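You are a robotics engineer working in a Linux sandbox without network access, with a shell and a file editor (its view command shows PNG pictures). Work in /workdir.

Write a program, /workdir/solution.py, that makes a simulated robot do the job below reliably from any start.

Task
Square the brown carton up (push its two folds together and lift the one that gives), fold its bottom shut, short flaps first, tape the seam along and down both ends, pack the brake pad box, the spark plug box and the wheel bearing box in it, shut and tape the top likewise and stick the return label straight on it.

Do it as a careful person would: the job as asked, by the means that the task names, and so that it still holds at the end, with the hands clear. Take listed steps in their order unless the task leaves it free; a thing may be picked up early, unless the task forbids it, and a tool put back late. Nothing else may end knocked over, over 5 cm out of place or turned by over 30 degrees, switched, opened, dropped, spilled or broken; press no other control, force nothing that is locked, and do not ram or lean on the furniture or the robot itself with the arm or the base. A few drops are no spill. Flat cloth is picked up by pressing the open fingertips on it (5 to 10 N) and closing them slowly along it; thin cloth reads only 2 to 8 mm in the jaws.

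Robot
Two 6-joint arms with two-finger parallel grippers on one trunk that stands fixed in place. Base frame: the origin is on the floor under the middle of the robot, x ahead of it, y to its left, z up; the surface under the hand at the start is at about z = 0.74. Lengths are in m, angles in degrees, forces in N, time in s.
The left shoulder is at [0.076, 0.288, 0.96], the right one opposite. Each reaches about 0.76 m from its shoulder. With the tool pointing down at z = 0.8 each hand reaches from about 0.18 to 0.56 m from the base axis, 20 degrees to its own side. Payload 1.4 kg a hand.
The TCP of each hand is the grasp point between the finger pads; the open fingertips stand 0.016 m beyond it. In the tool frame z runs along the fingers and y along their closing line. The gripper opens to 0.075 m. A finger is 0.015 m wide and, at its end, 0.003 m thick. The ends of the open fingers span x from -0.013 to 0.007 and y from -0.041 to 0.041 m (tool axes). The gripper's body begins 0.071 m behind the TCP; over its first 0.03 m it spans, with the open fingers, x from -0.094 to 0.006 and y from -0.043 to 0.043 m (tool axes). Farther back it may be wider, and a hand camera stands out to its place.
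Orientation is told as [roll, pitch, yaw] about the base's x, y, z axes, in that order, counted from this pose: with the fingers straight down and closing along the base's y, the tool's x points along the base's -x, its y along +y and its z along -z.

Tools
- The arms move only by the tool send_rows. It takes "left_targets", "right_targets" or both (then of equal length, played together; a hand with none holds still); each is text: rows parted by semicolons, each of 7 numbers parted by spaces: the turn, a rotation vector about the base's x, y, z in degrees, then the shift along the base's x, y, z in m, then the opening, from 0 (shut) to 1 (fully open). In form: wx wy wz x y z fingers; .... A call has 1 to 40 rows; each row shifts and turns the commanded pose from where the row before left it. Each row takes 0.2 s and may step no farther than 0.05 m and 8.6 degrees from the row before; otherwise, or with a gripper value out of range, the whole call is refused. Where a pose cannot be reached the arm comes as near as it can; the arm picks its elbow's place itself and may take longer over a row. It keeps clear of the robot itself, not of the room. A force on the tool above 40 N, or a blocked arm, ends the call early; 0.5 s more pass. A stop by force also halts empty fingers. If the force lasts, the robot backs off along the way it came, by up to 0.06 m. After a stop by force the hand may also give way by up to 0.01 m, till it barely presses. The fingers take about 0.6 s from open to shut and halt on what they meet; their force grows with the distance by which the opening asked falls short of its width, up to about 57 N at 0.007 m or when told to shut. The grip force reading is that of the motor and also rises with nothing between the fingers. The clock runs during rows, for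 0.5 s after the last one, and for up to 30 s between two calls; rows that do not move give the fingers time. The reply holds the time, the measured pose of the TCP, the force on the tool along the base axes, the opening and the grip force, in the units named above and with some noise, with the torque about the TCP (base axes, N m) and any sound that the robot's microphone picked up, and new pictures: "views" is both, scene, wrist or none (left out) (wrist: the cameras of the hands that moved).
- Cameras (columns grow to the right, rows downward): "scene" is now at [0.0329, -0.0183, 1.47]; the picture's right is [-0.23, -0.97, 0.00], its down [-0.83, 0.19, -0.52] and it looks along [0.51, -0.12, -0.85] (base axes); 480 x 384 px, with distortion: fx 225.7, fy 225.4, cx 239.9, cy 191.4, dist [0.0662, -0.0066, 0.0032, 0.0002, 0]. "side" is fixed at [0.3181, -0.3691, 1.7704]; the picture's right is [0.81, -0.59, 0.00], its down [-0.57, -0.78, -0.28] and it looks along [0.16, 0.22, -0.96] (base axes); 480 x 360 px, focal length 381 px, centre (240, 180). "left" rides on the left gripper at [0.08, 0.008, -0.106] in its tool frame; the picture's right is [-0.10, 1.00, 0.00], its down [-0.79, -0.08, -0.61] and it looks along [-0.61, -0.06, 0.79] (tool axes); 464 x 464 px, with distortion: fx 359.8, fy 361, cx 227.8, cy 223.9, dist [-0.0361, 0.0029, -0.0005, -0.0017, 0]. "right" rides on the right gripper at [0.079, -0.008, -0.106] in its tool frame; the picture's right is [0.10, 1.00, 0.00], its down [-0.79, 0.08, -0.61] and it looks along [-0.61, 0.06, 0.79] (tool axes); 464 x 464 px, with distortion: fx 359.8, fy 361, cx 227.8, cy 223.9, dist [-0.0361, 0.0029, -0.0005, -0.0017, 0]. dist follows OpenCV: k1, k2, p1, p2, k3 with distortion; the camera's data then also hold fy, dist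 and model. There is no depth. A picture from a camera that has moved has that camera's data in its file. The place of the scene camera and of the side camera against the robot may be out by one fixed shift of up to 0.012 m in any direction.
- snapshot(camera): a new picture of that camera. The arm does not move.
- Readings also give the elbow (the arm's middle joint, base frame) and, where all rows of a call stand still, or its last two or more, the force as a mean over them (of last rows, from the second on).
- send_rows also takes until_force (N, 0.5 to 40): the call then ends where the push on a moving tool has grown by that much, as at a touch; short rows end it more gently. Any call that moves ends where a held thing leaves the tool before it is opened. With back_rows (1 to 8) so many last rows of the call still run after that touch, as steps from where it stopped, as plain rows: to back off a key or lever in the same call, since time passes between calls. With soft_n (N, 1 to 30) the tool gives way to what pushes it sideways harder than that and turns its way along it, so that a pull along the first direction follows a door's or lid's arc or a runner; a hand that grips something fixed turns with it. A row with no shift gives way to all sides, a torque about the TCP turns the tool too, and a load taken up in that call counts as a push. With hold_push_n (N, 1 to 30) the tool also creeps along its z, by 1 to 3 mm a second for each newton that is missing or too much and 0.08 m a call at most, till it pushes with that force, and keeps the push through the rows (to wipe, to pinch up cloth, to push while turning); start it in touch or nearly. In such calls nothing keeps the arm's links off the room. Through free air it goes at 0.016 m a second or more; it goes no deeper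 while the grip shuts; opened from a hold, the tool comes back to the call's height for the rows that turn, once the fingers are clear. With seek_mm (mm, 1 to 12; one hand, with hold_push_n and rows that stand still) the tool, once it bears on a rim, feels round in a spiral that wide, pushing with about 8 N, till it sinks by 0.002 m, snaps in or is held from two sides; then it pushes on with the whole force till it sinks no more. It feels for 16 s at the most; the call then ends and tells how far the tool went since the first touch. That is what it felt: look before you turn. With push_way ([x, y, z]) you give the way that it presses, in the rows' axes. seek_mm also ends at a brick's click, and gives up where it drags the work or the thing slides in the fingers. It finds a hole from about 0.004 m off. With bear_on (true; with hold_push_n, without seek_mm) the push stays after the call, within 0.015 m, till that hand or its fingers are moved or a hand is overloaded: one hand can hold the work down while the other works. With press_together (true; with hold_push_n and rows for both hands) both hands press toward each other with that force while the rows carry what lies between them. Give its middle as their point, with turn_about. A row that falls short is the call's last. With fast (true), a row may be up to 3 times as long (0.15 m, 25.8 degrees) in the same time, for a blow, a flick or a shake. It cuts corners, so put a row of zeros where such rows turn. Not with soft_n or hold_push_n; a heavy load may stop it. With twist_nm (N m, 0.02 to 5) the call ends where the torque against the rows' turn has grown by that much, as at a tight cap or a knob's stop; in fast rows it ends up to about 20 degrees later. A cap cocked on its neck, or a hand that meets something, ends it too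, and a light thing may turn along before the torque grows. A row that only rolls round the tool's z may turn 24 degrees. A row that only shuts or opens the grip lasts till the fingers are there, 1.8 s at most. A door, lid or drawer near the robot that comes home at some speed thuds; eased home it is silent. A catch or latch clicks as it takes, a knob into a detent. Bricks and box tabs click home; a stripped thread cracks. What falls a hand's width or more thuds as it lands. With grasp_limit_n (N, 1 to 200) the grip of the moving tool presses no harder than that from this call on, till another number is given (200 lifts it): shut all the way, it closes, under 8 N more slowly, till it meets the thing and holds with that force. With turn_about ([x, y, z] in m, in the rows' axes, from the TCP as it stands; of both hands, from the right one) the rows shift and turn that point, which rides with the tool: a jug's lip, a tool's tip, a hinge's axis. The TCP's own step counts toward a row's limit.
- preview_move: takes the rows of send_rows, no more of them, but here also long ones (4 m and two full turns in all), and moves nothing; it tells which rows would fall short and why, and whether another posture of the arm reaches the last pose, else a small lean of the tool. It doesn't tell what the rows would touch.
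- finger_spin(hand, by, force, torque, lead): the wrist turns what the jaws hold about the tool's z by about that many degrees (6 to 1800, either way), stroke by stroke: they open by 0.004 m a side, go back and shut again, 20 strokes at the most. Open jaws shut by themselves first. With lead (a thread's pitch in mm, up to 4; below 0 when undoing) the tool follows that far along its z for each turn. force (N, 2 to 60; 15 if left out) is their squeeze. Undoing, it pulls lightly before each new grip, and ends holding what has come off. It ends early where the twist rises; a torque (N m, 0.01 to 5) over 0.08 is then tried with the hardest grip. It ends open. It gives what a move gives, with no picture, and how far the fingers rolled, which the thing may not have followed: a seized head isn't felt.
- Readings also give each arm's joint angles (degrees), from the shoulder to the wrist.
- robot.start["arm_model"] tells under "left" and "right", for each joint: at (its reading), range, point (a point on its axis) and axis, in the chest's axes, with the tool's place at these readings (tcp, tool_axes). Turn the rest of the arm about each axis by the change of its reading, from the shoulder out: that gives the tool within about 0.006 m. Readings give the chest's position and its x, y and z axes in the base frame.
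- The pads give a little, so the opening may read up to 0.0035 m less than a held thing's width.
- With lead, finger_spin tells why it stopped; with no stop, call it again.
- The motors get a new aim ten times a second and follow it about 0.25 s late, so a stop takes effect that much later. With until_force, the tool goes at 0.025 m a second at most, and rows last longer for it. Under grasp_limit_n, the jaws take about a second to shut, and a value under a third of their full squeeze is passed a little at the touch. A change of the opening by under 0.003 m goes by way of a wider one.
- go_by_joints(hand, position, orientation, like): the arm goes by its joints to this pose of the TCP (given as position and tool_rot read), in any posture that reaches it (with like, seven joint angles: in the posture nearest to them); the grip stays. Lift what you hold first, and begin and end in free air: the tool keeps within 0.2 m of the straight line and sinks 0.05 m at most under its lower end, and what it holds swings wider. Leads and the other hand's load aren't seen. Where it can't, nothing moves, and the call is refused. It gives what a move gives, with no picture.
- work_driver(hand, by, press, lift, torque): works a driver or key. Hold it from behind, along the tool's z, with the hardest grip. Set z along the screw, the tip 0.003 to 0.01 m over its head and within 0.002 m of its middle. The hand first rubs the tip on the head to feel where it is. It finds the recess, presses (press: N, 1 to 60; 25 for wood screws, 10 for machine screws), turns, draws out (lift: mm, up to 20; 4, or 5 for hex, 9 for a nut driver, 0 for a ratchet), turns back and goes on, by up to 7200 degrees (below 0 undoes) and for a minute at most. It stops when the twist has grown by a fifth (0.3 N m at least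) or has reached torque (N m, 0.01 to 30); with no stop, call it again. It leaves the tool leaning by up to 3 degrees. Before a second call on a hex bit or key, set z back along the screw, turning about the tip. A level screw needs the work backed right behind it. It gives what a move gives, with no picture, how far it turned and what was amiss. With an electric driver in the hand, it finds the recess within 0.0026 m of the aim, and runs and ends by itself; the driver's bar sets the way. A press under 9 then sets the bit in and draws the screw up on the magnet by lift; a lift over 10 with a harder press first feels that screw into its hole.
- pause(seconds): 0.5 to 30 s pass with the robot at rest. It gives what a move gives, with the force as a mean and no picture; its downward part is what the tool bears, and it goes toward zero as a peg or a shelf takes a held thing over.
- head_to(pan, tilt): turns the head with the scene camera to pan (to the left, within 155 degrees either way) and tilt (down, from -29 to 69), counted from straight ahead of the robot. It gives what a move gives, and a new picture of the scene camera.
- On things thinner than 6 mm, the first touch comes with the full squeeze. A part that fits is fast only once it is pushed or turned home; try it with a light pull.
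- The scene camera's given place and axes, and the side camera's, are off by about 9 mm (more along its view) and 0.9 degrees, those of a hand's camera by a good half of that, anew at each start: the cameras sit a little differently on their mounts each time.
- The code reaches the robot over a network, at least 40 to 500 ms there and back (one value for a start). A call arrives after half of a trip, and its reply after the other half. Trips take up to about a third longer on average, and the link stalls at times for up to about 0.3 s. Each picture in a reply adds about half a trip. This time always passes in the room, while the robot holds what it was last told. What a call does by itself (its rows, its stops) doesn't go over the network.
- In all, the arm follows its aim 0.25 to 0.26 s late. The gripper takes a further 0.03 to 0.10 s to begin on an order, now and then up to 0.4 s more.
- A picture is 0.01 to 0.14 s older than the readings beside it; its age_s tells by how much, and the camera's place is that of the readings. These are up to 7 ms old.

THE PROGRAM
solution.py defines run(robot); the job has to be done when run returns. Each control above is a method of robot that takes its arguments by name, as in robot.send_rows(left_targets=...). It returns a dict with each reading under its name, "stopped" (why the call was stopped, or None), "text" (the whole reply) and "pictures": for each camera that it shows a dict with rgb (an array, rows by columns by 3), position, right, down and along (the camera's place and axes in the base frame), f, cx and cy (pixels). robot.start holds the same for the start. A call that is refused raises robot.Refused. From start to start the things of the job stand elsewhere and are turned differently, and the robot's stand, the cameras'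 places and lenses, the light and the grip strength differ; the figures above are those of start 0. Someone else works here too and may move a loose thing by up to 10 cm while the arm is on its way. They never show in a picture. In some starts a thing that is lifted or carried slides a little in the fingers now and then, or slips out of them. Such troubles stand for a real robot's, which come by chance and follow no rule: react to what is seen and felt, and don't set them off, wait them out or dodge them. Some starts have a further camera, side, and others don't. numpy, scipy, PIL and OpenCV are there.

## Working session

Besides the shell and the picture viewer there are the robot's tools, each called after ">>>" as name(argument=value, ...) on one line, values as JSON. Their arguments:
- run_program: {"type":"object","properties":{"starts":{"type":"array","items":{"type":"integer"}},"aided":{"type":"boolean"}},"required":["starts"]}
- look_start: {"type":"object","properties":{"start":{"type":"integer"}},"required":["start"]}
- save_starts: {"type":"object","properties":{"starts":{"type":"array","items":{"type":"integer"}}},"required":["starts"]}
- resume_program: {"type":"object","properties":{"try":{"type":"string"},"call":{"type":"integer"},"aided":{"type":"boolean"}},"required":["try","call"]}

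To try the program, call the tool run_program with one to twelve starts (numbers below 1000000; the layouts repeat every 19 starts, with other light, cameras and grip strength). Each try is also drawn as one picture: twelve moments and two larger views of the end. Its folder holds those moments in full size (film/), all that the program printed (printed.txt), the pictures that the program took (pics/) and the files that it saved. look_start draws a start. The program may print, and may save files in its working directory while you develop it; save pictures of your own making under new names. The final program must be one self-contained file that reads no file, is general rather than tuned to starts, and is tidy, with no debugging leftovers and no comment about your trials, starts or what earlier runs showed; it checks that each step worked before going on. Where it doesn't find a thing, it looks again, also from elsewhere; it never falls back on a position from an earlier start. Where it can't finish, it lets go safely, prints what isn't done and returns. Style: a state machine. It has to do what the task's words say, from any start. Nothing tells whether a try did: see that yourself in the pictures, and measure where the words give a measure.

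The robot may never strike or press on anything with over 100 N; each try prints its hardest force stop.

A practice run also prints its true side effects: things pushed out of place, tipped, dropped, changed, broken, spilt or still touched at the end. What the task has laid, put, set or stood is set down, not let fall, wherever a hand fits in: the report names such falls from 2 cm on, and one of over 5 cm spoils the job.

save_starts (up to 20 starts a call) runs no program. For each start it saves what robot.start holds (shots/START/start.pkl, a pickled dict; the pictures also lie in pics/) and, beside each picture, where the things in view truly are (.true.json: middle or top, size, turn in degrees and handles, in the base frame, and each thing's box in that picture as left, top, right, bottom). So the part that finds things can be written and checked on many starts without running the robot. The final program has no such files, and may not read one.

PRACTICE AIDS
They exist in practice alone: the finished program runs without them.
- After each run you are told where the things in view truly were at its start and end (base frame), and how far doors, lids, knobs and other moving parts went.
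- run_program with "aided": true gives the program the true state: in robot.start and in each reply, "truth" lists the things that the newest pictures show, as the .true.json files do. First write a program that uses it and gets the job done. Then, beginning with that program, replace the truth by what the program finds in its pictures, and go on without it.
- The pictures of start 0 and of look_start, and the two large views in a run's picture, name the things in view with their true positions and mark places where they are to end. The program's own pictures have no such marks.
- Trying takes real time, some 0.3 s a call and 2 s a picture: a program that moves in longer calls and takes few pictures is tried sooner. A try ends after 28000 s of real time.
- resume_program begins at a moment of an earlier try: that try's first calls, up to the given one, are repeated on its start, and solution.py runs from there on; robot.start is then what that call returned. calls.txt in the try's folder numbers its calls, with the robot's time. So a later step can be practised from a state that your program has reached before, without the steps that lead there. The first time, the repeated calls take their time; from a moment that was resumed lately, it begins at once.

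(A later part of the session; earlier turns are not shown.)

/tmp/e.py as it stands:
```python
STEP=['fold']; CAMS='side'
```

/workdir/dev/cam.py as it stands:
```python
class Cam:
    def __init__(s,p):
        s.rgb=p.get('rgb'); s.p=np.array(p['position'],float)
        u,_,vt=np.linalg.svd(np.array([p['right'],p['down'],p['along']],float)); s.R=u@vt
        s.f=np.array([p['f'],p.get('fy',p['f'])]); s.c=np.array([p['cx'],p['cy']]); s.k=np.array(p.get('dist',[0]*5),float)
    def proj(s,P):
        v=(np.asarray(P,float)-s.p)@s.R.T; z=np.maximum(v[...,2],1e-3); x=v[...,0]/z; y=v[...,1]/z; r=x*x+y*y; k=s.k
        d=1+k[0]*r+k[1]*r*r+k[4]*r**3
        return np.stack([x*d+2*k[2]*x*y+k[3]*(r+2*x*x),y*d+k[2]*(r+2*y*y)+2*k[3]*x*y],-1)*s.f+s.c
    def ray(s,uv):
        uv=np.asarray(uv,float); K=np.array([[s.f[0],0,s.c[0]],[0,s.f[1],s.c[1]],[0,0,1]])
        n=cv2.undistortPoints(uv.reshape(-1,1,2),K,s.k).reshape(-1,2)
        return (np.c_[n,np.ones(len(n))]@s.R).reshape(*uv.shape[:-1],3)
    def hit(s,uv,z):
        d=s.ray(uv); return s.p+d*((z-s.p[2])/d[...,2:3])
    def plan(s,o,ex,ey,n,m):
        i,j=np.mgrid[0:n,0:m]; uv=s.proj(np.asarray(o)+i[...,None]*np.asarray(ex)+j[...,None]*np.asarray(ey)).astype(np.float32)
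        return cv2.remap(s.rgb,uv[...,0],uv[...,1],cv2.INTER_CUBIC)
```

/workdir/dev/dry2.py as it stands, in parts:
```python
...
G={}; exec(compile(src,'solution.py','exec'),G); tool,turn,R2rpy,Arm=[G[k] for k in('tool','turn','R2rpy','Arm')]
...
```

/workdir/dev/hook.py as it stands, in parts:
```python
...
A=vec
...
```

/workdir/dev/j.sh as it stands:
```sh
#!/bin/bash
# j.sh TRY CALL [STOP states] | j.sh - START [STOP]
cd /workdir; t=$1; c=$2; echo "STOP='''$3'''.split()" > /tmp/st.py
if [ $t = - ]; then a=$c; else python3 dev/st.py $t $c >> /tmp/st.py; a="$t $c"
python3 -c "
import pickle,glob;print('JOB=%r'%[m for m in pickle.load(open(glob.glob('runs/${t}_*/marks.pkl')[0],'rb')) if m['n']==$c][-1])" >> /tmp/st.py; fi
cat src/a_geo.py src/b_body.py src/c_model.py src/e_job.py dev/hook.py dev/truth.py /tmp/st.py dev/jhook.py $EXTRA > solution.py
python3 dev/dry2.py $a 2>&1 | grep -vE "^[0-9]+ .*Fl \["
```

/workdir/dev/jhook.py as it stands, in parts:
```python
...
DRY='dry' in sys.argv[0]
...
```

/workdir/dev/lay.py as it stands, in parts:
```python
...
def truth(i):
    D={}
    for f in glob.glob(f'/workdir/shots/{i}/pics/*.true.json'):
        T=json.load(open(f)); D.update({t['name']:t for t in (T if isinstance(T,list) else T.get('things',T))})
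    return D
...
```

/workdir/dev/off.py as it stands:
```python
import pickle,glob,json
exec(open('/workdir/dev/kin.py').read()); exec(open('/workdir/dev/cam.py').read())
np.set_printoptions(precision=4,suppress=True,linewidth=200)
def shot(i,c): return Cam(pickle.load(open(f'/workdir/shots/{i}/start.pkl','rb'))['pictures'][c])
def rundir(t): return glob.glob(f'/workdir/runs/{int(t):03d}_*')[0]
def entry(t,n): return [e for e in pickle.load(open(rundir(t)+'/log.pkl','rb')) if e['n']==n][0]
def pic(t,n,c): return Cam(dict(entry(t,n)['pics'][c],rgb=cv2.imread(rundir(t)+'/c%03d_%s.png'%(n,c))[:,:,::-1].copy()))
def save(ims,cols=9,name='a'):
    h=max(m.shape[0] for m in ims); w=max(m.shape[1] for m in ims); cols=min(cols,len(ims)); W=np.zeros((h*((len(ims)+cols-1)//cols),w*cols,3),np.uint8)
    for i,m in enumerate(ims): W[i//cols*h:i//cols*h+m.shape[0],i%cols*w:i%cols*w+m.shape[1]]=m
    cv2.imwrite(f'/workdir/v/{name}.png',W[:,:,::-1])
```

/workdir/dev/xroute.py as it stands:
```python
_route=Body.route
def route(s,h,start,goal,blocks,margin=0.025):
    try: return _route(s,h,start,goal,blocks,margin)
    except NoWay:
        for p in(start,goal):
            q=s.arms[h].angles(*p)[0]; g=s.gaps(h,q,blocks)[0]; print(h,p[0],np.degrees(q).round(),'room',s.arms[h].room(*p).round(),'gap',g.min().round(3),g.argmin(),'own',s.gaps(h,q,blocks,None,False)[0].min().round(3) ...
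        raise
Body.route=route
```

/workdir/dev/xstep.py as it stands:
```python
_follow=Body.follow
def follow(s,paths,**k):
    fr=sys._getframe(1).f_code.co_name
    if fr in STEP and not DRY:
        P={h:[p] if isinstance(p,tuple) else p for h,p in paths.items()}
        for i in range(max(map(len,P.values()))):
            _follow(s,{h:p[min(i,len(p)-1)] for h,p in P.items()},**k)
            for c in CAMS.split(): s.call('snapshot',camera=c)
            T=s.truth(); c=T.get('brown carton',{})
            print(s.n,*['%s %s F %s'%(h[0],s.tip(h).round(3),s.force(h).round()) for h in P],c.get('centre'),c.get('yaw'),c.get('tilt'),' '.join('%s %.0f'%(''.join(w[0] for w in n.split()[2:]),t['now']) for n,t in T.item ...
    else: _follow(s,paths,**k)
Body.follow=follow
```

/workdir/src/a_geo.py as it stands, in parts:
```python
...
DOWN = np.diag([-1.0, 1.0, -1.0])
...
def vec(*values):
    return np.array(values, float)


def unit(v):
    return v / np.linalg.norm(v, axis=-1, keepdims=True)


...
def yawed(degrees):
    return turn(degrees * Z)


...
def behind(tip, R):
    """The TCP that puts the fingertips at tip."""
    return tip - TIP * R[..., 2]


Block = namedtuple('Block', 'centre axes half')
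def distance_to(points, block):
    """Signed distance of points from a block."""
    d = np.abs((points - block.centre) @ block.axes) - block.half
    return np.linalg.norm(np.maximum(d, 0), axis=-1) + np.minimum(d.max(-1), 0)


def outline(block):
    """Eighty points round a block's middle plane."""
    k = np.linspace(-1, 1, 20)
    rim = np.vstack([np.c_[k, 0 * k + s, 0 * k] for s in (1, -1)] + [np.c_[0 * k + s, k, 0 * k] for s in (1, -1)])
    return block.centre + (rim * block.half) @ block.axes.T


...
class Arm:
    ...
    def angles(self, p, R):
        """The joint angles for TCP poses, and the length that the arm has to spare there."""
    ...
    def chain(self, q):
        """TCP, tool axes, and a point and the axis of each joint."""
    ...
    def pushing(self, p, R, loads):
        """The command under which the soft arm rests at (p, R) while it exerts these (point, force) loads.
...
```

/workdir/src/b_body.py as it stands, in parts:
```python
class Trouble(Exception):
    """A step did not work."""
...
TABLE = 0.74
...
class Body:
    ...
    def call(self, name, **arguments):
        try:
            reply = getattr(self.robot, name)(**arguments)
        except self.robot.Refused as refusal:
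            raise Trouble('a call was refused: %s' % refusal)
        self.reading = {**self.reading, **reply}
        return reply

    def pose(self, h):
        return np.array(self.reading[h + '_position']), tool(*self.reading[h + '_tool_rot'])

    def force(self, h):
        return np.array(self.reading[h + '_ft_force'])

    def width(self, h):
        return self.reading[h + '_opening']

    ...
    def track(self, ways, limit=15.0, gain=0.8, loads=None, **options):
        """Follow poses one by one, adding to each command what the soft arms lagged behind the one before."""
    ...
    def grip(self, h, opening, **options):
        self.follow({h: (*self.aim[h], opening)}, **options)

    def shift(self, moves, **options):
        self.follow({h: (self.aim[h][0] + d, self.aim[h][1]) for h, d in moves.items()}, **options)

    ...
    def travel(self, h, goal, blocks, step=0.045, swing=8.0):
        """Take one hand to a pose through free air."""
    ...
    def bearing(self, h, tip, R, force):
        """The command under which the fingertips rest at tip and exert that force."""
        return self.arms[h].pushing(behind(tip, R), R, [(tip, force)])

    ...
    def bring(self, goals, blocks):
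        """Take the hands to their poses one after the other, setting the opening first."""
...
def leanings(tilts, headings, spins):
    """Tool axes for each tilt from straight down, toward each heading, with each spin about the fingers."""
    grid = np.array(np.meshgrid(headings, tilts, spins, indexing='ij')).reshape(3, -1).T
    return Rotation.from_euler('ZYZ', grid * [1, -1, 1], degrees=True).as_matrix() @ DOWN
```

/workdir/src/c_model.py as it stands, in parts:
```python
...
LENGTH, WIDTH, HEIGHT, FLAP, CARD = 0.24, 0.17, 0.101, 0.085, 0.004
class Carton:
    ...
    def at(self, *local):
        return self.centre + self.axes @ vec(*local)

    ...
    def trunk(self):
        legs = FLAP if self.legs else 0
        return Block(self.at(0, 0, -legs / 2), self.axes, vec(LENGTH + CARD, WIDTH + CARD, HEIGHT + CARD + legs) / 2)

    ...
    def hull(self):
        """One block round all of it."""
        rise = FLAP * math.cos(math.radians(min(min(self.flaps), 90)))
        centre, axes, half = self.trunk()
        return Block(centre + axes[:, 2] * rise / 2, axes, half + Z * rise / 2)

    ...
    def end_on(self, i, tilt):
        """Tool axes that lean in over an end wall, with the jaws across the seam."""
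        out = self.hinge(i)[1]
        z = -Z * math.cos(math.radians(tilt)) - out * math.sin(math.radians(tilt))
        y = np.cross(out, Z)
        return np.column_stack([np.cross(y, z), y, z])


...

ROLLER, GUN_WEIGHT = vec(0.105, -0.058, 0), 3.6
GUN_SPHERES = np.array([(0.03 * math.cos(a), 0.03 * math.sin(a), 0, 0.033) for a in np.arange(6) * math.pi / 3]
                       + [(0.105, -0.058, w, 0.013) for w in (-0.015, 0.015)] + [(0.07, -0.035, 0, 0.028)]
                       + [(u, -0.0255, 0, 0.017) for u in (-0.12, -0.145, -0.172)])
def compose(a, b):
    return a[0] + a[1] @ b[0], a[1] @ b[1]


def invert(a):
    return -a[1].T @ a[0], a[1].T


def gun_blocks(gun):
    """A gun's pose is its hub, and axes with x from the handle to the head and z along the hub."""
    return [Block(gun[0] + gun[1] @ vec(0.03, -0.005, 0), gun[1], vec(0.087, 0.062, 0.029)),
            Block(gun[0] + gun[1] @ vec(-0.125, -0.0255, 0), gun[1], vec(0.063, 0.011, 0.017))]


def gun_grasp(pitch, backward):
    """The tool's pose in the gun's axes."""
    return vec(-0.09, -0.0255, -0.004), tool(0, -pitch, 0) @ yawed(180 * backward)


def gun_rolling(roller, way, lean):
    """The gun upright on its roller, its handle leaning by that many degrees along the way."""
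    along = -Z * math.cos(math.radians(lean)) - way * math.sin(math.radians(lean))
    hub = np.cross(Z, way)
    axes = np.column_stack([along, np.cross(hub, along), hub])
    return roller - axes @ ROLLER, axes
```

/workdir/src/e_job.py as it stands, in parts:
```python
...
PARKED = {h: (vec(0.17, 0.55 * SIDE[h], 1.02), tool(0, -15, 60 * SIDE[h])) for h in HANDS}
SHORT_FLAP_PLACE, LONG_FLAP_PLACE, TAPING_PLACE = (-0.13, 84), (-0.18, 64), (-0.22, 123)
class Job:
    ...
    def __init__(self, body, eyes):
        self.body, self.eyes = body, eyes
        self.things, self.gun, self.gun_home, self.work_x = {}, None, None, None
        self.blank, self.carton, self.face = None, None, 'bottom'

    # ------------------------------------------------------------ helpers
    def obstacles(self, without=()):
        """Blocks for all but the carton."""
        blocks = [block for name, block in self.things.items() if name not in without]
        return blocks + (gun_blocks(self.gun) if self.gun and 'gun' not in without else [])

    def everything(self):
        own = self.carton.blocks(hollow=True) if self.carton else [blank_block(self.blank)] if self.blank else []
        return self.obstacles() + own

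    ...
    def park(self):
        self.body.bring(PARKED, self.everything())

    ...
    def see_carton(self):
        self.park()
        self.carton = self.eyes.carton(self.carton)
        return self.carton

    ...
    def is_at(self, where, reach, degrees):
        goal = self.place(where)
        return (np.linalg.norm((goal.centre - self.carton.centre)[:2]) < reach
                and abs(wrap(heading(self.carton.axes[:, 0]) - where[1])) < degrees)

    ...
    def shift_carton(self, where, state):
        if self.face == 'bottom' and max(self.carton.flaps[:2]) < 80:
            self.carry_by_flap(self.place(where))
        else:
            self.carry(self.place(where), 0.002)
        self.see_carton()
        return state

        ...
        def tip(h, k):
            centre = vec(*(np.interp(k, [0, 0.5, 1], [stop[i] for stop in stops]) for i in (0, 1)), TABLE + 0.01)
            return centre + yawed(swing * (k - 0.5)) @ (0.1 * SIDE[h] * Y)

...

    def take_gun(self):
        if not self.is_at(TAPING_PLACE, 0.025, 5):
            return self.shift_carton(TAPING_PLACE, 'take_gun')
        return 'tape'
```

>>> resume_program(try="047_start14", call=75, aided=true)

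```text
start 14: the program ran to its end; ended at 270 s after 48 calls; force stops 0; side effects: none; picture: runs/052_start14/film.png
truly, at the start (base frame, m): brown carton middle [0.46, -0.06, 0.742], turned -90.0 degrees; brake pad box middle [0.321, 0.267, 0.757], turned -93.0 degrees; brown carton inside top [0.415, -0.06, 0.828], turned -90.0 degrees; spark plug box middle [0.365, 0.119, 0.753], turned -65.0 degrees; wheel bearing box middle [0.545, 0.323, 0.752], turned 61.0 degrees; return label middle [0.585, 0.19, 0.815], turned -90.0 degrees; brown carton front bottom flap middle [0.366, -0.06, 0.742], turned to 0.0 degrees (shut 90.0, open 0.0); brown carton left bottom flap middle [0.37, -0.025, 0.749], turned to 0.0 degrees (shut 90.0, open 0.0); brown carton back bottom flap middle [0.366, -0.23, 0.752], turned to 0.0 degrees (shut 90.0, open 0.0); brown carton left wall middle [0.46, -0.025, 0.749], turned to 2.0 degrees (shut 90.0, open 0.0); brown carton back wall middle [0.46, -0.23, 0.752], turned to 178.0 degrees (shut 90.0, open 0.0); brown carton left top flap middle [0.55, -0.025, 0.749], turned to 0.0 degrees (shut 90.0, open 0.0); brown carton front top flap middle [0.554, -0.06, 0.742], turned to 0.0 degrees (shut 90.0, open 0.0); label feeder middle [0.611, 0.19, 0.777], turned -90.0 degrees; brown carton back top flap middle [0.554, -0.23, 0.752], turned to 0.0 degrees (shut 90.0, open 0.0)
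truly, at the end (base frame, m): brown carton middle [0.359, -0.268, 0.876], turned -58.0 degrees; brake pad box middle [0.321, 0.267, 0.757], turned -93.0 degrees; spark plug box middle [0.365, 0.12, 0.753], turned -66.0 degrees; wheel bearing box middle [0.545, 0.323, 0.752], turned 61.0 degrees; return label middle [0.585, 0.19, 0.815], turned -90.0 degrees; brown carton front bottom flap middle [0.388, -0.25, 0.953], turned to 53.4 degrees (shut 90.0, open 0.0); brown carton right bottom flap middle [0.474, -0.288, 0.92], turned to 93.6 degrees (shut 90.0, open 0.0); brown carton front top flap middle [0.359, -0.268, 0.783], turned to -0.0 degrees (shut 90.0, open 0.0); red tape gun middle [0.484, -0.481, 0.769], turned 10.0 degrees; yellow filter element middle [0.02, 0.875, 0.769], turned 0.0 degrees
truly, parts that move: brown carton front bottom flap turns from 90 (shut) to 0 (open) degrees: 0 at the start, -1.4 to 90.4 on the way, 53.4 at the end; brown carton left bottom flap turns from 90 (shut) to 0 (open) degrees: 0 at the start, 0 to 92.2 on the way, 91.6 at the end; brown carton back bottom flap turns from 90 (shut) to 0 (open) degrees: 0 at the start, -1.4 to 90.4 on the way, 47.8 at the end; brown carton left wall turns from 90 (shut) to 0 (open) degrees: 2 at the start, 2 to 92.1 on the way, 90.3 at the end; brown carton back wall turns from 90 (shut) to 0 (open) degrees: 178 at the start, 87.9 to 178 on the way, 89.7 at the end; brown carton left top flap turns from 90 (shut) to 0 (open) degrees: 0 at the start, 0 to 0 on the way, 0 at the end; brown carton front top flap turns from 90 (shut) to 0 (open) degrees: 0 at the start, 0 to 4 on the way, -0 at the end; brown carton back top flap turns from 90 (shut) to 0 (open) degrees: 0 at the start, -2.7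 to 0.6 on the way, 0.5 at the end
## 75 fold_long
82 l [ 0.358 -0.172  0.993] F [-6.  7.  0.] r [ 0.442 -0.286  0.914] F [ 5. -6.  4.] [0.356, -0.141, 0.877] -119.0 90 fbf 14 rbf 125 bw 88 lbf 92 lw 92
84 l [ 0.377 -0.183  0.983] F [-6.  6.  2.] r [ 0.442 -0.286  0.914] F [ 4. -4.  2.] [0.356, -0.141, 0.876] -119.0 90 fbf 33 rbf 125 bw 88 lbf 92 lw 92
86 l [ 0.388 -0.189  0.971] F [-4.  4.  4.] r [ 0.442 -0.286  0.914] F [ 4. -3.  2.] [0.356, -0.141, 0.876] -119.0 90 fbf 47 rbf 125 bw 88 lbf 92 lw 92
88 l [ 0.396 -0.194  0.958] F [-3.  2.  6.] r [ 0.443 -0.287  0.914] F [ 2. -2.  2.] [0.356, -0.141, 0.876] -119.0 90 fbf 62 rbf 125 bw 88 lbf 92 lw 92
90 l [ 0.402 -0.197  0.941] F [-0. -2.  7.] r [ 0.444 -0.288  0.914] F [1. 0. 2.] [0.356, -0.141, 0.876] -119.0 90 fbf 80 rbf 125 bw 88 lbf 92 lw 92
92 l [ 0.402 -0.196  0.929] F [-1. -0.  6.] r [ 0.444 -0.289  0.914] F [1. 2. 1.] [0.355, -0.14, 0.876] -118.0 90 fbf 90 rbf 125 bw 89 lbf 92 lw 91
98 r [ 0.492 -0.238  0.983] F [ 8. -4.  2.] l [ 0.403 -0.196  0.929] F [-4.  2.  8.] [0.355, -0.14, 0.876] -118.0 90 fbf 90 bbf 11 rbf 95 lbf 92 bw 89 lw 91
100 r [ 0.486 -0.235  0.982] F [ 7. -4.  6.] l [ 0.4   -0.195  0.929] F [-5.  3.  8.] [0.352, -0.138, 0.876] -118.0 90 fbf 90 bbf 15 rbf 95 bw 89 lbf 92 ftf 4 lw 91
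102 r [ 0.484 -0.233  0.978] F [ 9. -5.  6.] l [ 0.399 -0.194  0.929] F [-4.  2. 10.] [0.351, -0.138, 0.876] -118.0 90 fbf 90 bbf 18 rbf 95 bw 89 lbf 92 ftf 4 lw 91 btf -3
104 r [ 0.478 -0.23   0.973] F [ 6. -6.  7.] l [ 0.4   -0.195  0.929] F [-4.  3.  8.] [0.351, -0.138, 0.876] -118.0 90 fbf 90 bbf 29 rbf 95 bw 89 lbf 92 ftf 4 lw 91 btf -3
106 r [ 0.454 -0.22   0.956] F [ 6. -2.  4.] l [ 0.399 -0.195  0.929] F [-5.  1. 10.] [0.351, -0.138, 0.876] -118.0 90 fbf 90 bbf 66 rbf 95 bw 89 lbf 92 ftf 4 lw 91 btf -3
108 r [ 0.451 -0.219  0.935] F [ 2. -3.  9.] l [ 0.399 -0.194  0.929] F [-2.  2.  8.] [0.351, -0.138, 0.876] -118.0 90 fbf 90 bbf 90 rbf 95 bw 89 lbf 92 btf -3 ftf 4 lw 91
   carton [ 0.4347 -0.1756  0.876 ] h 63.0 tilt 90 [92. 94. 48. 48.] shear None legs []
## 112 take_gun
   clasp 0.8 [(array([-0.84, -0.09, -0.54]), 0.65), (array([ 0.57, -0.63, -0.53]), 0)] [0. 0. 0.]
   carton [ 0.4311 -0.223   0.876 ] h 122.00000000000001 tilt 90 [92. 94. 53. 48.] shear None legs [0]
## 123 take_gun
## 123 tape
```

```bash
cd /workdir; for t in 033 037 038 039; do echo == $t; sed -n '/^def exp/,$p' runs/${t}_*/solution.py | cut -c1-330; done; cat runs/037_*/printed.txt runs/038_*/printed.txt runs/039_*/printed.txt | cut -c1-150 | grep -v "^ *{"
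```

```text
== 033
def exp(b):
    K=true_carton(b,(94,98,53,48),guess=Carton(A(0.408,-0.119,0.876),yawed(115),(94,98,53,48)))
    b.travel('left',(A(0.33,0.15,1.05),tool(0,-40,-50)),THINGS+K.blocks())
    b.call('head_to',pan=-35,tilt=55)
    g=true_gun(b,(A(0.5185,-0.4663,0.769),yawed(10))); others=[THINGS[i] for i in(0,1,3)]+K.blocks(); print(g[0])
    n=grasp_of(20,False); r=grasp_of(20,True)
    take_gun(b,g,n,others)
    way=[(g[0]+A(-0.04,0.0,0)*k+0.004*Z,yawed(50*k)@g[1]) for k in (0,0.33,0.66,1)]
    b.follow({'right':[gun_cmd(b,w,n) for w in way]+[gun_cmd(b,(way[-1][0]-0.008*Z,way[-1][1]),n,W=0)]},step=0.02); b.grip('right',0.75); b.shift({'right':0.07*Z}); b.rep('turned','scene right'); show(b,'gun')
    g=true_gun(b,way[-1]); take_gun(b,g,r,others); b.rep('taken','right'); show(b,'gun'); print(b.pose('right'))
    b.follow({'right':[gun_cmd(b,(g[0]+z*Z,g[1]),r) for z in (0.02,0.08)]},step=0.02); b.rep('lifted'); show(b,'gun'); load_gun(b,r)
    T=K.axes[:,0]
    b.travel('right',gun_cmd(b,gun_at(K.at(-0.17,0,0.02),T,15),r),others); b.rep('ready'); show(b,'gun')
    b.grip('left',1); b.travel('left',hold_pose(b,K,0.06,0.075,0),others)
    b.follow({'left':[hold_pose(b,K,0.06,0.04,6),hold_pose(b,K,0.06,0,15)]},step=0.012); b.rep('held','scene left side')
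== 037
def exp(b):
    K=Carton(A(0.4075,-0.12,0.876),yawed(115),(90,90,90,90)); r=grasp_of(20,True); T=K.axes[:,0]; t=Taper(b,K,r); load_gun(b,r)
    t.go(-0.17,-0.045,-20,n=4); t.say()
    t.go(-0.143,-0.045,-20,6*T,2); t.say()
    for z in(-0.033,-0.022,-0.012): t.go(-0.143,z,-20,6*T); t.say('')
    t.go(-0.143,-0.003,-15,2*T); t.say()
    for s,z,al in((-0.143,0.008,-10),(-0.14,0.018,0),(-0.13,0.022,10),(-0.115,0.02,20)): t.go(s,z,al); t.say('side')
    t.go(-0.105,0.012,25,-7*Z); t.say('side left')
    for s in(-0.09,-0.075,-0.06,-0.045): t.go(s,0.012,25,-7*Z); t.say('')
    t.say('side left')
== 038
def exp(b):
    K=Carton(A(0.4075,-0.12,0.876),yawed(115),(90,90,90,90)); r=grasp_of(20,True); T=K.axes[:,0]; t=Taper(b,K,r); load_gun(b,r)
    arm=b.arms['right']; t.lag=arm.angles(*b.aim['right'])[0]-arm.angles(*gun_cmd(b,gun_at(K.at(-0.045,-0.011,0.065),T,25),r,-7*Z))[0]
    for s in(-0.03,-0.015): t.go(s,0.012,25,-7*Z); t.say('')
    b.follow({'left':hold_pose(b,K,0.09,0.03,0)},step=0.02); b.rep('let go','left')
    b.travel('left',(A(0.40,0.38,1.05),tool(0,-30,10)),THINGS+K.blocks()); b.rep('away','side')
    for s,al in((0.01,28),(0.035,32),(0.06,36),(0.085,42),(0.105,48)): t.go(s,0.012,al,-6*Z); t.say('')
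    t.say()
    for s,z,al in((0.115,0.014,52),(0.128,0.016,56),(0.138,0.008,60),(0.138,-0.008,60),(0.136,-0.025,60),(0.134,-0.04,60),(0.132,-0.055,60)): t.go(s,z,al,lat=-0.006); t.say()
    t.say('scene')
    for al in(50,40,30,20,10): t.go(0.134,-0.055,al,lat=-0.006); t.say()
    t.go(0.17,-0.04,20,n=2); t.say('side scene')
== 039
def exp(b):
    K=Carton(A(0.422,-0.156,0.876),yawed(116),(90,90,90,90)); r=grasp_of(20,True); T=K.axes[:,0]; load_gun(b,r); bl=THINGS[:2]+THINGS[3:]+[K.trunk()]
    put_gun(b,r,bl); bl+=gun_blocks((A(0.49,-0.46,0.769),yawed(57)))
    N=K.axes[:,1]
    look_at(b,'right',K.at(-0.12,0,0.02),0.22,bl,[T-0.5*Z-k*N for k in(0.3,0.6,1,1.5)])
    b.travel('right',(A(0.2,-0.5,1.05),tool(0,-20,-50)),bl)
    look_at(b,'left',K.at(0.12,0,0.02),0.22,bl,[-T-0.5*Z-k*N for k in(0,0.3,0.6)]); b.rep('','scene')
182 F [ 3.  2. -6.] read [-0.17  -0.01  -0.045] al -20 | al -23 roller s -0.1637 lat -0.0023 z -0.0414 [0.328, -0.154, 0.876]
   >> 183 : rip
185 F [-8. -0. -3.] read [-0.137 -0.01  -0.048] al -21 | al -23 roller s -0.1367 lat -0.0014 z -0.0450 [0.329, -0.154, 0.876]
   >> 186 : rip
186 F [-7. -1. -4.] read [-0.137 -0.011 -0.039] al -20 |  
187 F [-5.  1. -6.] read [-0.137 -0.01  -0.029] al -20 |  
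   >> 188 : rip
188 F [-6. -0. -5.] read [-0.137 -0.01  -0.016] al -20 |  
190 F [-1. -0. -4.] read [-0.13  -0.014  0.007] al -15 | al -18 roller s -0.1268 lat -0.0046 z 0.0090 [0.329, -0.154, 0.876]
192 F [-1.  1. -5.] read [-0.134 -0.012  0.013] al -10 | al -12 roller s -0.1298 lat -0.0008 z 0.0134 [0.329, -0.154, 0.876]
194 F [-2. -1. -4.] read [-0.137 -0.013  0.027] al 0 | al -2 roller s -0.1322 lat 0.0004 z 0.0262 [0.329, -0.154, 0.876]
196 F [-1. -1. -3.] read [-0.124 -0.005  0.021] al 9 | al 7 roller s -0.1203 lat 0.0102 z 0.0203 [0.329, -0.154, 0.876]
198 F [-1. -2. -2.] read [-0.114 -0.003  0.018] al 20 | al 18 roller s -0.1084 lat 0.0102 z 0.0161 [0.329, -0.154, 0.876]
   >> 199 : rip
201 F [-0. -0.  5.] read [-0.109 -0.006  0.013] al 26 | al 24 roller s -0.1051 lat 0.0091 z 0.0117 [0.329, -0.154, 0.876]
   >> 202 : rip
202 F [-2. -1.  1.] read [-0.097 -0.006  0.012] al 26 |  
203 F [-2.  1.  2.] read [-0.086 -0.007  0.012] al 27 |  
   >> 204 : rip
204 F [-1.  1.  1.] read [-0.063 -0.012  0.012] al 25 |  
   >> 205 : rip
205 F [-2.  1.  1.] read [-0.043 -0.014  0.011] al 25 |  
207 F [-2.  1.  1.] read [-0.043 -0.014  0.011] al 25 | al 23 roller s -0.0405 lat -0.0002 z 0.0115 [0.329, -0.154, 0.876]
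   >> 208 : rip
208 F [-2.  1. -0.] read [-0.026 -0.014  0.011] al 24 |  
   >> 209 : rip
209 F [-2.  1. -1.] read [-0.013 -0.013  0.011] al 25 |  
211 let go Fl [ 1. -2. -0.] Fr [-0. -1.  0.] [0.329, -0.154, 0.876] -65.0 90 | lbf 94 lw 88 fbf 90 bbf 90 rbf 97 rw 88
213 away Fl [-1. -0. -0.] Fr [-0. -3. -0.] [0.329, -0.154, 0.876] -65.0 90 | bbf 90 fbf 90 lbf 94 rbf 97 lw 88 rw 88
   >> 214 : rip
214 F [-1.  2. -0.] read [ 0.014 -0.01   0.011] al 27 |  
   >> 215 : rip
215 F [-0.  1.  0.] read [ 0.036 -0.008  0.011] al 32 |  
   >> 216 : rip
216 F [-2.  2. -0.] read [ 0.06  -0.009  0.011] al 36 |  
   >> 217 : rip
217 F [-2.  1.  0.] read [ 0.085 -0.01   0.011] al 42 |  
   >> 218 : rip
218 F [-3.  1.  1.] read [ 0.105 -0.011  0.011] al 48 |  
219 F [-3.  1.  1.] read [ 0.105 -0.011  0.011] al 48 | al 48 roller s 0.1044 lat -0.0022 z 0.0124 [0.329, -0.154, 0.876]
221 F [-2.  1. -5.] read [ 0.125 -0.009  0.01 ] al 50 | al 49 roller s 0.1280 lat -0.0003 z 0.0084 [0.329, -0.154, 0.876]
223 F [-2.  2. -6.] read [ 0.136 -0.008  0.01 ] al 54 | al 55 roller s 0.1359 lat 0.0012 z 0.0117 [0.329, -0.154, 0.876]
225 F [-2.  2. -4.] read [ 0.139 -0.007  0.008] al 60 | al 59 roller s 0.1416 lat 0.0005 z 0.0085 [0.329, -0.154, 0.876]
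227 F [-0. -1. -3.] read [ 0.143 -0.01   0.002] al 59 | al 58 roller s 0.1462 lat 0.0004 z 0.0001 [0.329, -0.154, 0.876]
229 F [ 0. -1. -4.] read [ 0.135 -0.005 -0.018] al 60 | al 60 roller s 0.1383 lat 0.0040 z -0.0187 [0.329, -0.154, 0.876]
231 F [ 0.  1. -3.] read [ 0.133 -0.004 -0.035] al 60 | al 59 roller s 0.1356 lat 0.0044 z -0.0375 [0.329, -0.154, 0.876]
233 F [ 2.  0. -3.] read [ 0.131 -0.004 -0.054] al 60 | al 60 roller s 0.1333 lat 0.0054 z -0.0553 [0.329, -0.154, 0.876]
234 F [ 2.  0. -3.] read [ 0.131 -0.004 -0.054] al 60 | al 60 roller s 0.1333 lat 0.0054 z -0.0553 [0.329, -0.154, 0.876]
236 F [ 2. -2. -5.] read [ 0.137 -0.008 -0.064] al 51 | al 52 roller s 0.1376 lat 0.0008 z -0.0667 [0.329, -0.154, 0.876]
238 F [ 3. -2. -4.] read [ 0.133 -0.008 -0.058] al 41 | al 41 roller s 0.1367 lat 0.0021 z -0.0606 [0.329, -0.154, 0.876]
240 F [ 2. -1. -3.] read [ 0.136 -0.008 -0.056] al 30 | al 30 roller s 0.1382 lat 0.0015 z -0.0565 [0.33, -0.158, 0.876]
242 F [ 2. -2. -2.] read [ 0.134 -0.008 -0.053] al 20 | al 19 roller s 0.1371 lat 0.0026 z -0.0549 [0.335, -0.171, 0.876]
244 F [ 1. -1. -3.] read [ 0.131 -0.006 -0.054] al 10 | al 9 roller s 0.1363 lat 0.0055 z -0.0545 [0.344, -0.191, 0.876]
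   >> 245 : snap
248 F [-2.  2. -5.] read [ 0.169 -0.007 -0.043] al 19 | al 19 roller s 0.1695 lat 0.0027 z -0.0419 [0.344, -0.191, 0.876]
look 1.0
look 1.0
258  Fl [ 0. -1.  1.] Fr [ 1.  1. -1.] [0.344, -0.191, 0.876] -64.0 90 | lw 88 lbf 94 fbf 90 bbf 90 rbf 97 rw 88
```

```bash
cd /workdir; cat > /tmp/p3.py <<'E'
exec(open('/workdir/dev/off.py').read())
import os
ims=[]
for t,n,c in ((33,None,'right'),):
    L=pickle.load(open(rundir(t)+'/log.pkl','rb'))
    for e in L:
        if c in e['pics']:
            T={q['name']:q for q in e['r']['truth']}; g=T['red tape gun']; cam=pic(t,e['n'],c); a=np.radians(g['yaw']); u=np.array([np.cos(a),np.sin(a),0]); v=np.array([-u[1],u[0],0])
            hub=np.array(g['centre'])+0.0365*u+0.0085*v; k=0.0005; o=hub-0.1*u+0.1*v; o[2]=0.79
            m=cam.plan(o,-v*k,u*k,400,520).copy()
            for x in np.arange(-0.1,0.16,0.02):
                for y in np.arange(-0.1,0.1,0.02): cv2.circle(m,(int((x+0.1)/k),int((0.1-y)/k)),1 if abs(x)+abs(y)>0.001 else 4,(255,255,0),-1)
            ims.append(m)
save(ims)
E
python3 /tmp/p3.py
```

```text
(no output)
```

View /workdir/v/a.png

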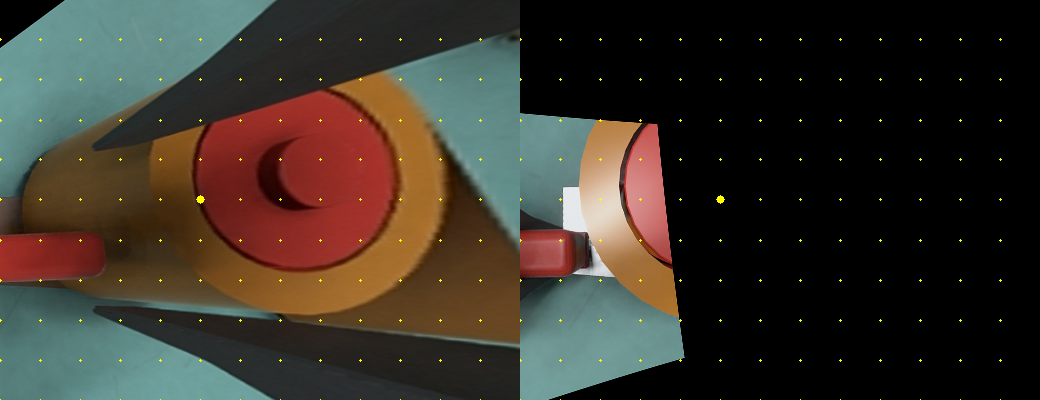

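```bash
cd /workdir; cat > /tmp/p3.py <<'E'
exec(open('/workdir/dev/off.py').read())
import os
ims=[]; found=[]
for f in sorted(glob.glob('runs/0*/log.pkl')):
    t=int(f[5:8])
    try: L=pickle.load(open(f,'rb'))
    except Exception: continue
    for e in L:
      for c in e.get('pics',{}):
        T={q['name']:q for q in (e['r'].get('truth') or [])}; g=T.get('red tape gun')
        if not g or g['centre'][2]>0.775 or c=='scene' or 'position' not in e['pics'][c]: continue
        cam=Cam(e['pics'][c]); a=np.radians(g['yaw']); u=np.array([np.cos(a),np.sin(a),0]); v=np.array([-u[1],u[0],0])
        hub=np.array(g['centre'])+0.0365*u+0.0085*v; uv=cam.proj(np.array([hub+0.13*u+0.05*v,hub+0.13*u-0.08*v,hub]))
        if (uv>0).all() and (uv<[460,360 if c=='side' else 460]).all(): found.append((np.linalg.norm(cam.p-hub),t,e['n'],c,hub,u,v))
found.sort(key=lambda f:f[0]); print([(round(f[0],2),)+f[1:4] for f in found[:8]])
seen=set()
for d,t,n,c,hub,u,v in found:
    if (t,c) in seen or len(seen)>=3 or not os.path.exists(rundir(t)+'/c%03d_%s.png'%(n,c)): continue
    seen.add((t,c)); cam=pic(t,n,c); k=0.0005; o=hub-0.06*u+0.1*v; o[2]=0.78
    m=cam.plan(o,-v*k,u*k,400,440).copy()
    for x in np.arange(-0.06,0.16,0.02):
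        for y in np.arange(-0.1,0.1,0.02): cv2.circle(m,(int((x+0.06)/k),int((0.1-y)/k)),1 if abs(x)+abs(y)>0.001 else 4,(255,255,0),-1)
    ims.append(m)
save(ims)
E
python3 /tmp/p3.py
```

```text
[(np.float64(0.2), 4, 3, 'right'), (np.float64(0.2), 8, 32, 'right'), (np.float64(0.23), 13, 5, 'right'), (np.float64(0.23), 13, 6, 'right'), (np.float64(0.24), 33, 159, 'right'), (np.float64(0.25), 13, 3, 'right'), (np.float64(0.5), 42, 8, 'left'), (np.float64(0.51), 6, 17, 'left')]
```

View /workdir/v/a.png

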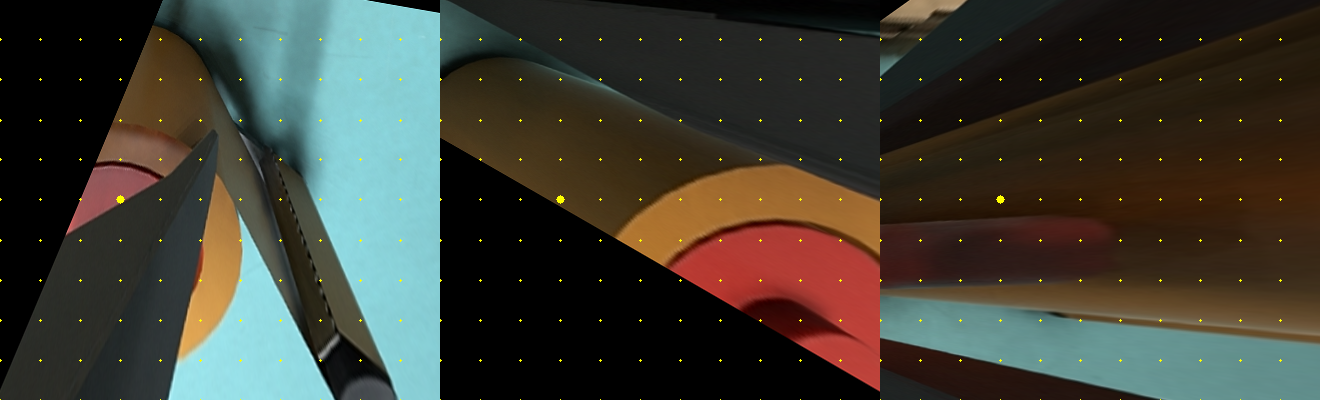

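```bash
cd /workdir; python3 - <<'E'
s=open('src/e_job.py').read()
a=s.index("    def take_gun(self):")
s=s[:a]+'''    # ------------------------------------------------------------ states: taping

    def gun_holding(self, gun, force=0 * Z, weight=GUN_WEIGHT):
        """The command under which the gun in the right hand is at this pose and its roller exerts that force."""
        loads = [(gun[0] + gun[1] @ ROLLER, force), (gun[0] + gun[1] @ vec(-0.02, -0.01, 0), weight * Z)]
        return self.body.arms['right'].pushing(*compose(gun, self.grasp), loads)

    def grasp_worth(self, guns, grasp):
        """For each list of gun poses, how well the right hand can have this grasp at all of them."""
        p, R = (np.array([[compose(gun, grasp)[k] for gun in way] for way in guns]) for k in (0, 1))
        return self.body.worth('right', p, R, [self.obstacles(without=['gun']) + [self.carton.hull()]] * p.shape[1], 0.75, margin=0.01)

    def pick_gun(self, grasp):
        body = self.body
        p, R = compose(self.gun, grasp)
        body.bring({'right': (p + 0.06 * Z, R, 0.75)}, self.everything())
        body.track([{'right': (p + height * Z, R)} for height in (0.04, 0.015, 0, 0)], step=0.02)
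        body.grip('right', 0, grasp_limit_n=200, rest=1)
        if not 0.012 < body.width('right') < 0.035:
            raise Trouble('the hand missed the handle of the tape gun')
        self.grasp, gun, self.gun = grasp, self.gun, None
        hub, axes = invert(grasp)
        body.load['right'] = np.c_[hub + GUN_SPHERES[:, :3] @ axes.T, GUN_SPHERES[:, 3]]
        self.gun_guess = gun
        body.follow({'right': [self.gun_holding((gun[0] + height * Z, gun[1])) for height in (0.0, 0.05)]}, step=0.015)

    def put_gun(self, gun):
        body = self.body
        body.travel('right', self.gun_holding((gun[0] + 0.05 * Z, gun[1])), self.everything())
        body.follow({'right': [self.gun_holding((gun[0] + 0.01 * Z, gun[1])), self.gun_holding((gun[0] - 0.004 * Z, gun[1]), weight=0)]}, step=0.01)
        self.drop_gun(gun)

    def drop_gun(self, gun):
        self.body.grip('right', 0.75)
        self.body.load['right'], self.grasp, self.gun = np.zeros((0, 4)), None, gun
        self.body.shift({'right': 0.07 * Z}, step=0.02)

    def see_gun(self):
        self.park()
        self.gun = self.eyes.gun(self.gun)
        return self.gun

    def gun_rest(self):
        """A place near its own where the gun lies so that the hand can take it both ways round."""
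        hub, axes = self.gun_home
        middle, blocks = hub + axes @ GUN_MIDDLE, [self.things['stand'], Block(vec(self.work_x, -0.2, TABLE), np.eye(3), vec(0.15, 0.19, 0.2))]
        guns = [(middle + vec(x, y, 0) - yawed(toward) @ GUN_MIDDLE, yawed(toward))
                for toward in range(35, 80, 8) for x in np.arange(-0.09, 0.04, 0.03) for y in np.arange(-0.09, 0.07, 0.03)]
        worth = np.minimum(*(self.grasp_worth([[gun] for gun in guns], gun_grasp(20, backward)) for backward in (True, False)))
        for k, gun in enumerate(guns):
            spots = np.vstack([outline(block) for block in gun_blocks(gun)])
            room = min(distance_to(spots, block).min() for block in blocks)
            beyond = max(0, middle[1] - 0.02 - gun[0][1]) + max(0, self.work_x - 0.02 - gun[0][0])
            worth[k] = min(worth[k], room / 0.02) - 2 * np.linalg.norm(gun[0] - hub) - 10 * beyond
        return guns[np.argmax(worth)]

    def take_gun(self):
        """Taping needs the hand's camera on the side of the gun's head; the wrist reaches that only once the gun is turned."""
        if not self.is_at(TAPING_PLACE, 0.025, 5):
            return self.shift_carton(TAPING_PLACE, 'take_gun')
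        gun = self.see_gun()
        if self.grasp_worth([[gun]], gun_grasp(20, True))[0] < 0.6:
            rest = self.gun_rest()
            self.pick_gun(max((gun_grasp(pitch, False) for pitch in (20, 30, 10, 40)), key=lambda grasp: self.grasp_worth([[gun, rest]], grasp)[0]))
            self.put_gun(rest)
            return 'take_gun'
        self.pick_gun(gun_grasp(20, True))
        return 'tape'

    def tape(self):
        """Roll up the right end wall, along the seam and down the left end wall while the left hand holds the carton."""
        body, carton, arm = self.body, self.carton, self.body.arms['right']
        along, top = carton.axes[:, 0], HEIGHT / 2 + 0.003
        lag, offset = np.zeros(6), np.zeros(3)

        def gun_at(station, height, lean):
            return gun_rolling(carton.at(station, 0, top + height) - offset, along, lean)

        def roll(station, height, lean, force=0 * Z, times=1):
            gun = gun_at(station, height, lean)
            for _ in range(times):
                body.follow({'right': arm.chain(arm.angles(*self.gun_holding(gun, force))[0] + lag)[:2]}, step=0.012, swing=4)
                held = compose(body.pose('right'), invert(self.grasp))
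                miss = gun[0] + gun[1] @ ROLLER - held[0] - held[1] @ ROLLER
                give = unit(force) * (miss @ unit(force)) if force.any() else 0
                error = arm.angles(*compose((gun[0] - give, gun[1]), self.grasp))[0] - arm.angles(*body.pose('right'))[0]
                lag[:] += 0.6 * error * min(1, 0.012 / np.linalg.norm(miss - give + 1e-9))
            return held

        def on_seam(height, force):
            return (*body.bearing('left', carton.at(0.06, 0, top + height), carton.end_on(0, 42), -force * Z), 0.4)

        body.bring({'right': self.gun_holding(gun_at(-0.175, -0.045, -20)), 'left': on_seam(0.085, 0)}, self.everything())
        body.follow({'left': [on_seam(0.05, 4), on_seam(0, 15)]}, step=0.012)
        carton.flaps = [90] * 4
        offset += self.eyes.roller(roll(-0.175, -0.045, -20, times=3), carton)
        roll(-0.17, -0.045, -20, times=2)
        for height in (-0.045, -0.045, -0.033, -0.022, -0.012):
            roll(-0.14, height, -20, 6 * along)
        roll(-0.14, -0.003, -15, 2 * along)
        for way in ((-0.14, 0.008, -10), (-0.137, 0.018, 0), (-0.127, 0.022, 10), (-0.112, 0.02, 20)):
            roll(*way)
        for station in np.arange(-0.105, -0.01, 0.018):
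            roll(station, 0.012, 25, -7 * Z)
        body.follow({'left': on_seam(0.03, 0)}, step=0.02)
        top_way = [(0.01, 0.012, 28), (0.035, 0.012, 32), (0.06, 0.012, 36), (0.085, 0.012, 42), (0.105, 0.012, 48)]
        corner, options = carton.at(0.1, -0.068, top), leanings(range(20, 76, 9), range(-135, 1, 12), range(-90, 91, 45))
        others = [compose(gun_at(*way), self.grasp) for way in top_way[::2] + [(0.136, -0.012, 62), (0.136, -0.052, 62)]]
        R = np.repeat(options[:, None], len(others), 1)
        worth = body.worth('left', behind(corner, R), R, [self.obstacles() + [carton.trunk()]] * len(others), 0, others, margin=0.03)
        R = options[np.argmax(worth)]
        print('   corner', worth.max().round(2), Rotation.from_matrix(R @ DOWN).as_euler('ZYZ', degrees=True).round())  # DEV
        body.bring({'left': (behind(corner + 0.03 * Z, R), R, 0)}, self.everything())
        body.follow({'left': body.bearing('left', corner, R, -14 * Z)}, step=0.015)
        for way in top_way:
            roll(*way, -6 * Z)
        for way in ((0.118, 0.014, 52), (0.13, 0.016, 56), (0.14, 0.008, 60), (0.14, -0.006, 62)):
            roll(*way)
        for height in (-0.015, -0.027, -0.04, -0.052):
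            roll(0.138, height, 62, -5 * along)
        for lean in (52, 42, 34):
            roll(0.138, -0.052, lean, -4 * along)
        for way in ((0.15, -0.052, 26), (0.165, -0.052, 16), (0.18, -0.052, 8), (0.2, -0.052, 8), (0.22, -0.04, 8)):
            roll(*way)
        body.follow({'left': (behind(corner + 0.05 * Z, R), R)}, step=0.02)
        body.bring({'left': PARKED['left']}, self.everything())
        self.put_gun(self.gun_guess)
        self.see_carton()
        return 'turn_over' if self.face == 'bottom' else 'return_gun'
'''
s=s.replace("self.blank, self.carton, self.face = None, None, 'bottom'","self.blank, self.carton, self.face = None, None, 'bottom'\n        self.grasp, self.gun_guess = None, None")
open('src/e_job.py','w').write(s)
s=open('src/c_model.py').read()
s=s.replace("ROLLER, GUN_WEIGHT = vec(0.105, -0.058, 0), 3.6","ROLLER, GUN_MIDDLE, GUN_WEIGHT = vec(0.105, -0.058, 0), vec(-0.0365, -0.0085, 0), 3.6")
open('src/c_model.py','w').write(s)
open('dev/truth.py','a').write('''    def roller(s,held,K):
        T=s.T()
        if not DRY: s.b.call('snapshot',camera='left')
        if DRY or 'red tape gun' not in T: return 0*Z
        t=T['red tape gun']; c=A(*t['centre']); d=c-A(*t['handles'][0]); Tv=K.axes[:,0]
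        al=math.degrees(math.atan2(-d@Tv,-d[2]))-10.3; o,G=gun_rolling(0*Z,Tv,al); ro=c-G@GUN_MIDDLE+G@ROLLER+K.axes[:,1]*(d@K.axes[:,1])*1.45
        off=ro-held[0]-held[1]@ROLLER; print('   roller off',K.axes.T@off); return off
''')
s=open('dev/xstep.py').read()
s=s.replace("""'%s %s F %s'%(h[0],s.tip(h).round(3),s.force(h).round()) for h in P]""","""'%s %s F %s'%(h[0],*((s.tip(h).round(3),s.force(h).round()) if fr!='roll' else (rollpos(s),(s.job.carton.axes.T@s.force(h)).round()))) for h in P]""")
s+='''def rollpos(s):
    g=compose(s.pose('right'),invert(s.job.grasp)); K=s.job.carton; return '%s al %.0f'%((K.axes.T@(g[0]+g[1]@ROLLER-K.centre)-0.053*Z).round(3),math.degrees(math.atan2(-g[1][:,0]@K.axes[:,0],-g[1][2,0])))
'''
s=s.replace("for c in CAMS.split(): s.call('snapshot',camera=c)","for c in CAMS.split() if s.n>=globals().get('FROM',0) else (): s.call('snapshot',camera=c)")
open('dev/xstep.py','w').write(s)
E
EXTRA="dev/xroute.py" dev/j.sh 052 123 "turn_over"
```

```text
## 123 tape
Traceback (most recent call last):
  File "/workdir/dev/dry2.py", line 44, in <module>
    G['run'](Fake(sys.argv[1:]))
    ~~~~~~~~^^^^^^^^^^^^^^^^^^^^
  File "solution.py", line 1137, in run
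    state=getattr(job,state)()
  File "solution.py", line 982, in tape
    body.bring({'right': self.gun_holding(gun_at(-0.175, -0.045, -20)), 'left': on_seam(0.085, 0)}, self.everything())
                         ~~~~~~~~~~~~~~~~^^^^^^^^^^^^^^^^^^^^^^^^^^^^^
  File "solution.py", line 895, in gun_holding
    return self.body.arms['right'].pushing(*compose(gun, self.grasp), loads)
                                            ~~~~~~~^^^^^^^^^^^^^^^^^
  File "solution.py", line 519, in compose
    return a[0] + a[1] @ b[0], a[1] @ b[1]
                         ~^^^
TypeError: 'NoneType' object is not subscriptable
```

```bash
cd /workdir; echo "JOB['state']='take_gun'" > /tmp/e.py; STIFF=1 EXTRA="dev/xroute.py /tmp/e.py" dev/j.sh 052 123 "turn_over"
```

```text
## 123 take_gun
## 135 take_gun
## 144 tape
   corner 0.82 [ 81.  65. 180.]
## 202 turn_over
```

```bash
cd /workdir; echo "JOB['state']='take_gun'; STEP=['roll']; CAMS='side'; FROM=190" > /tmp/e.py; EXTRA="dev/xroute.py /tmp/e.py dev/xstep.py" dev/j.sh 052 123 "turn_over" | tail -1
```

```text
## 201 turn_over
```

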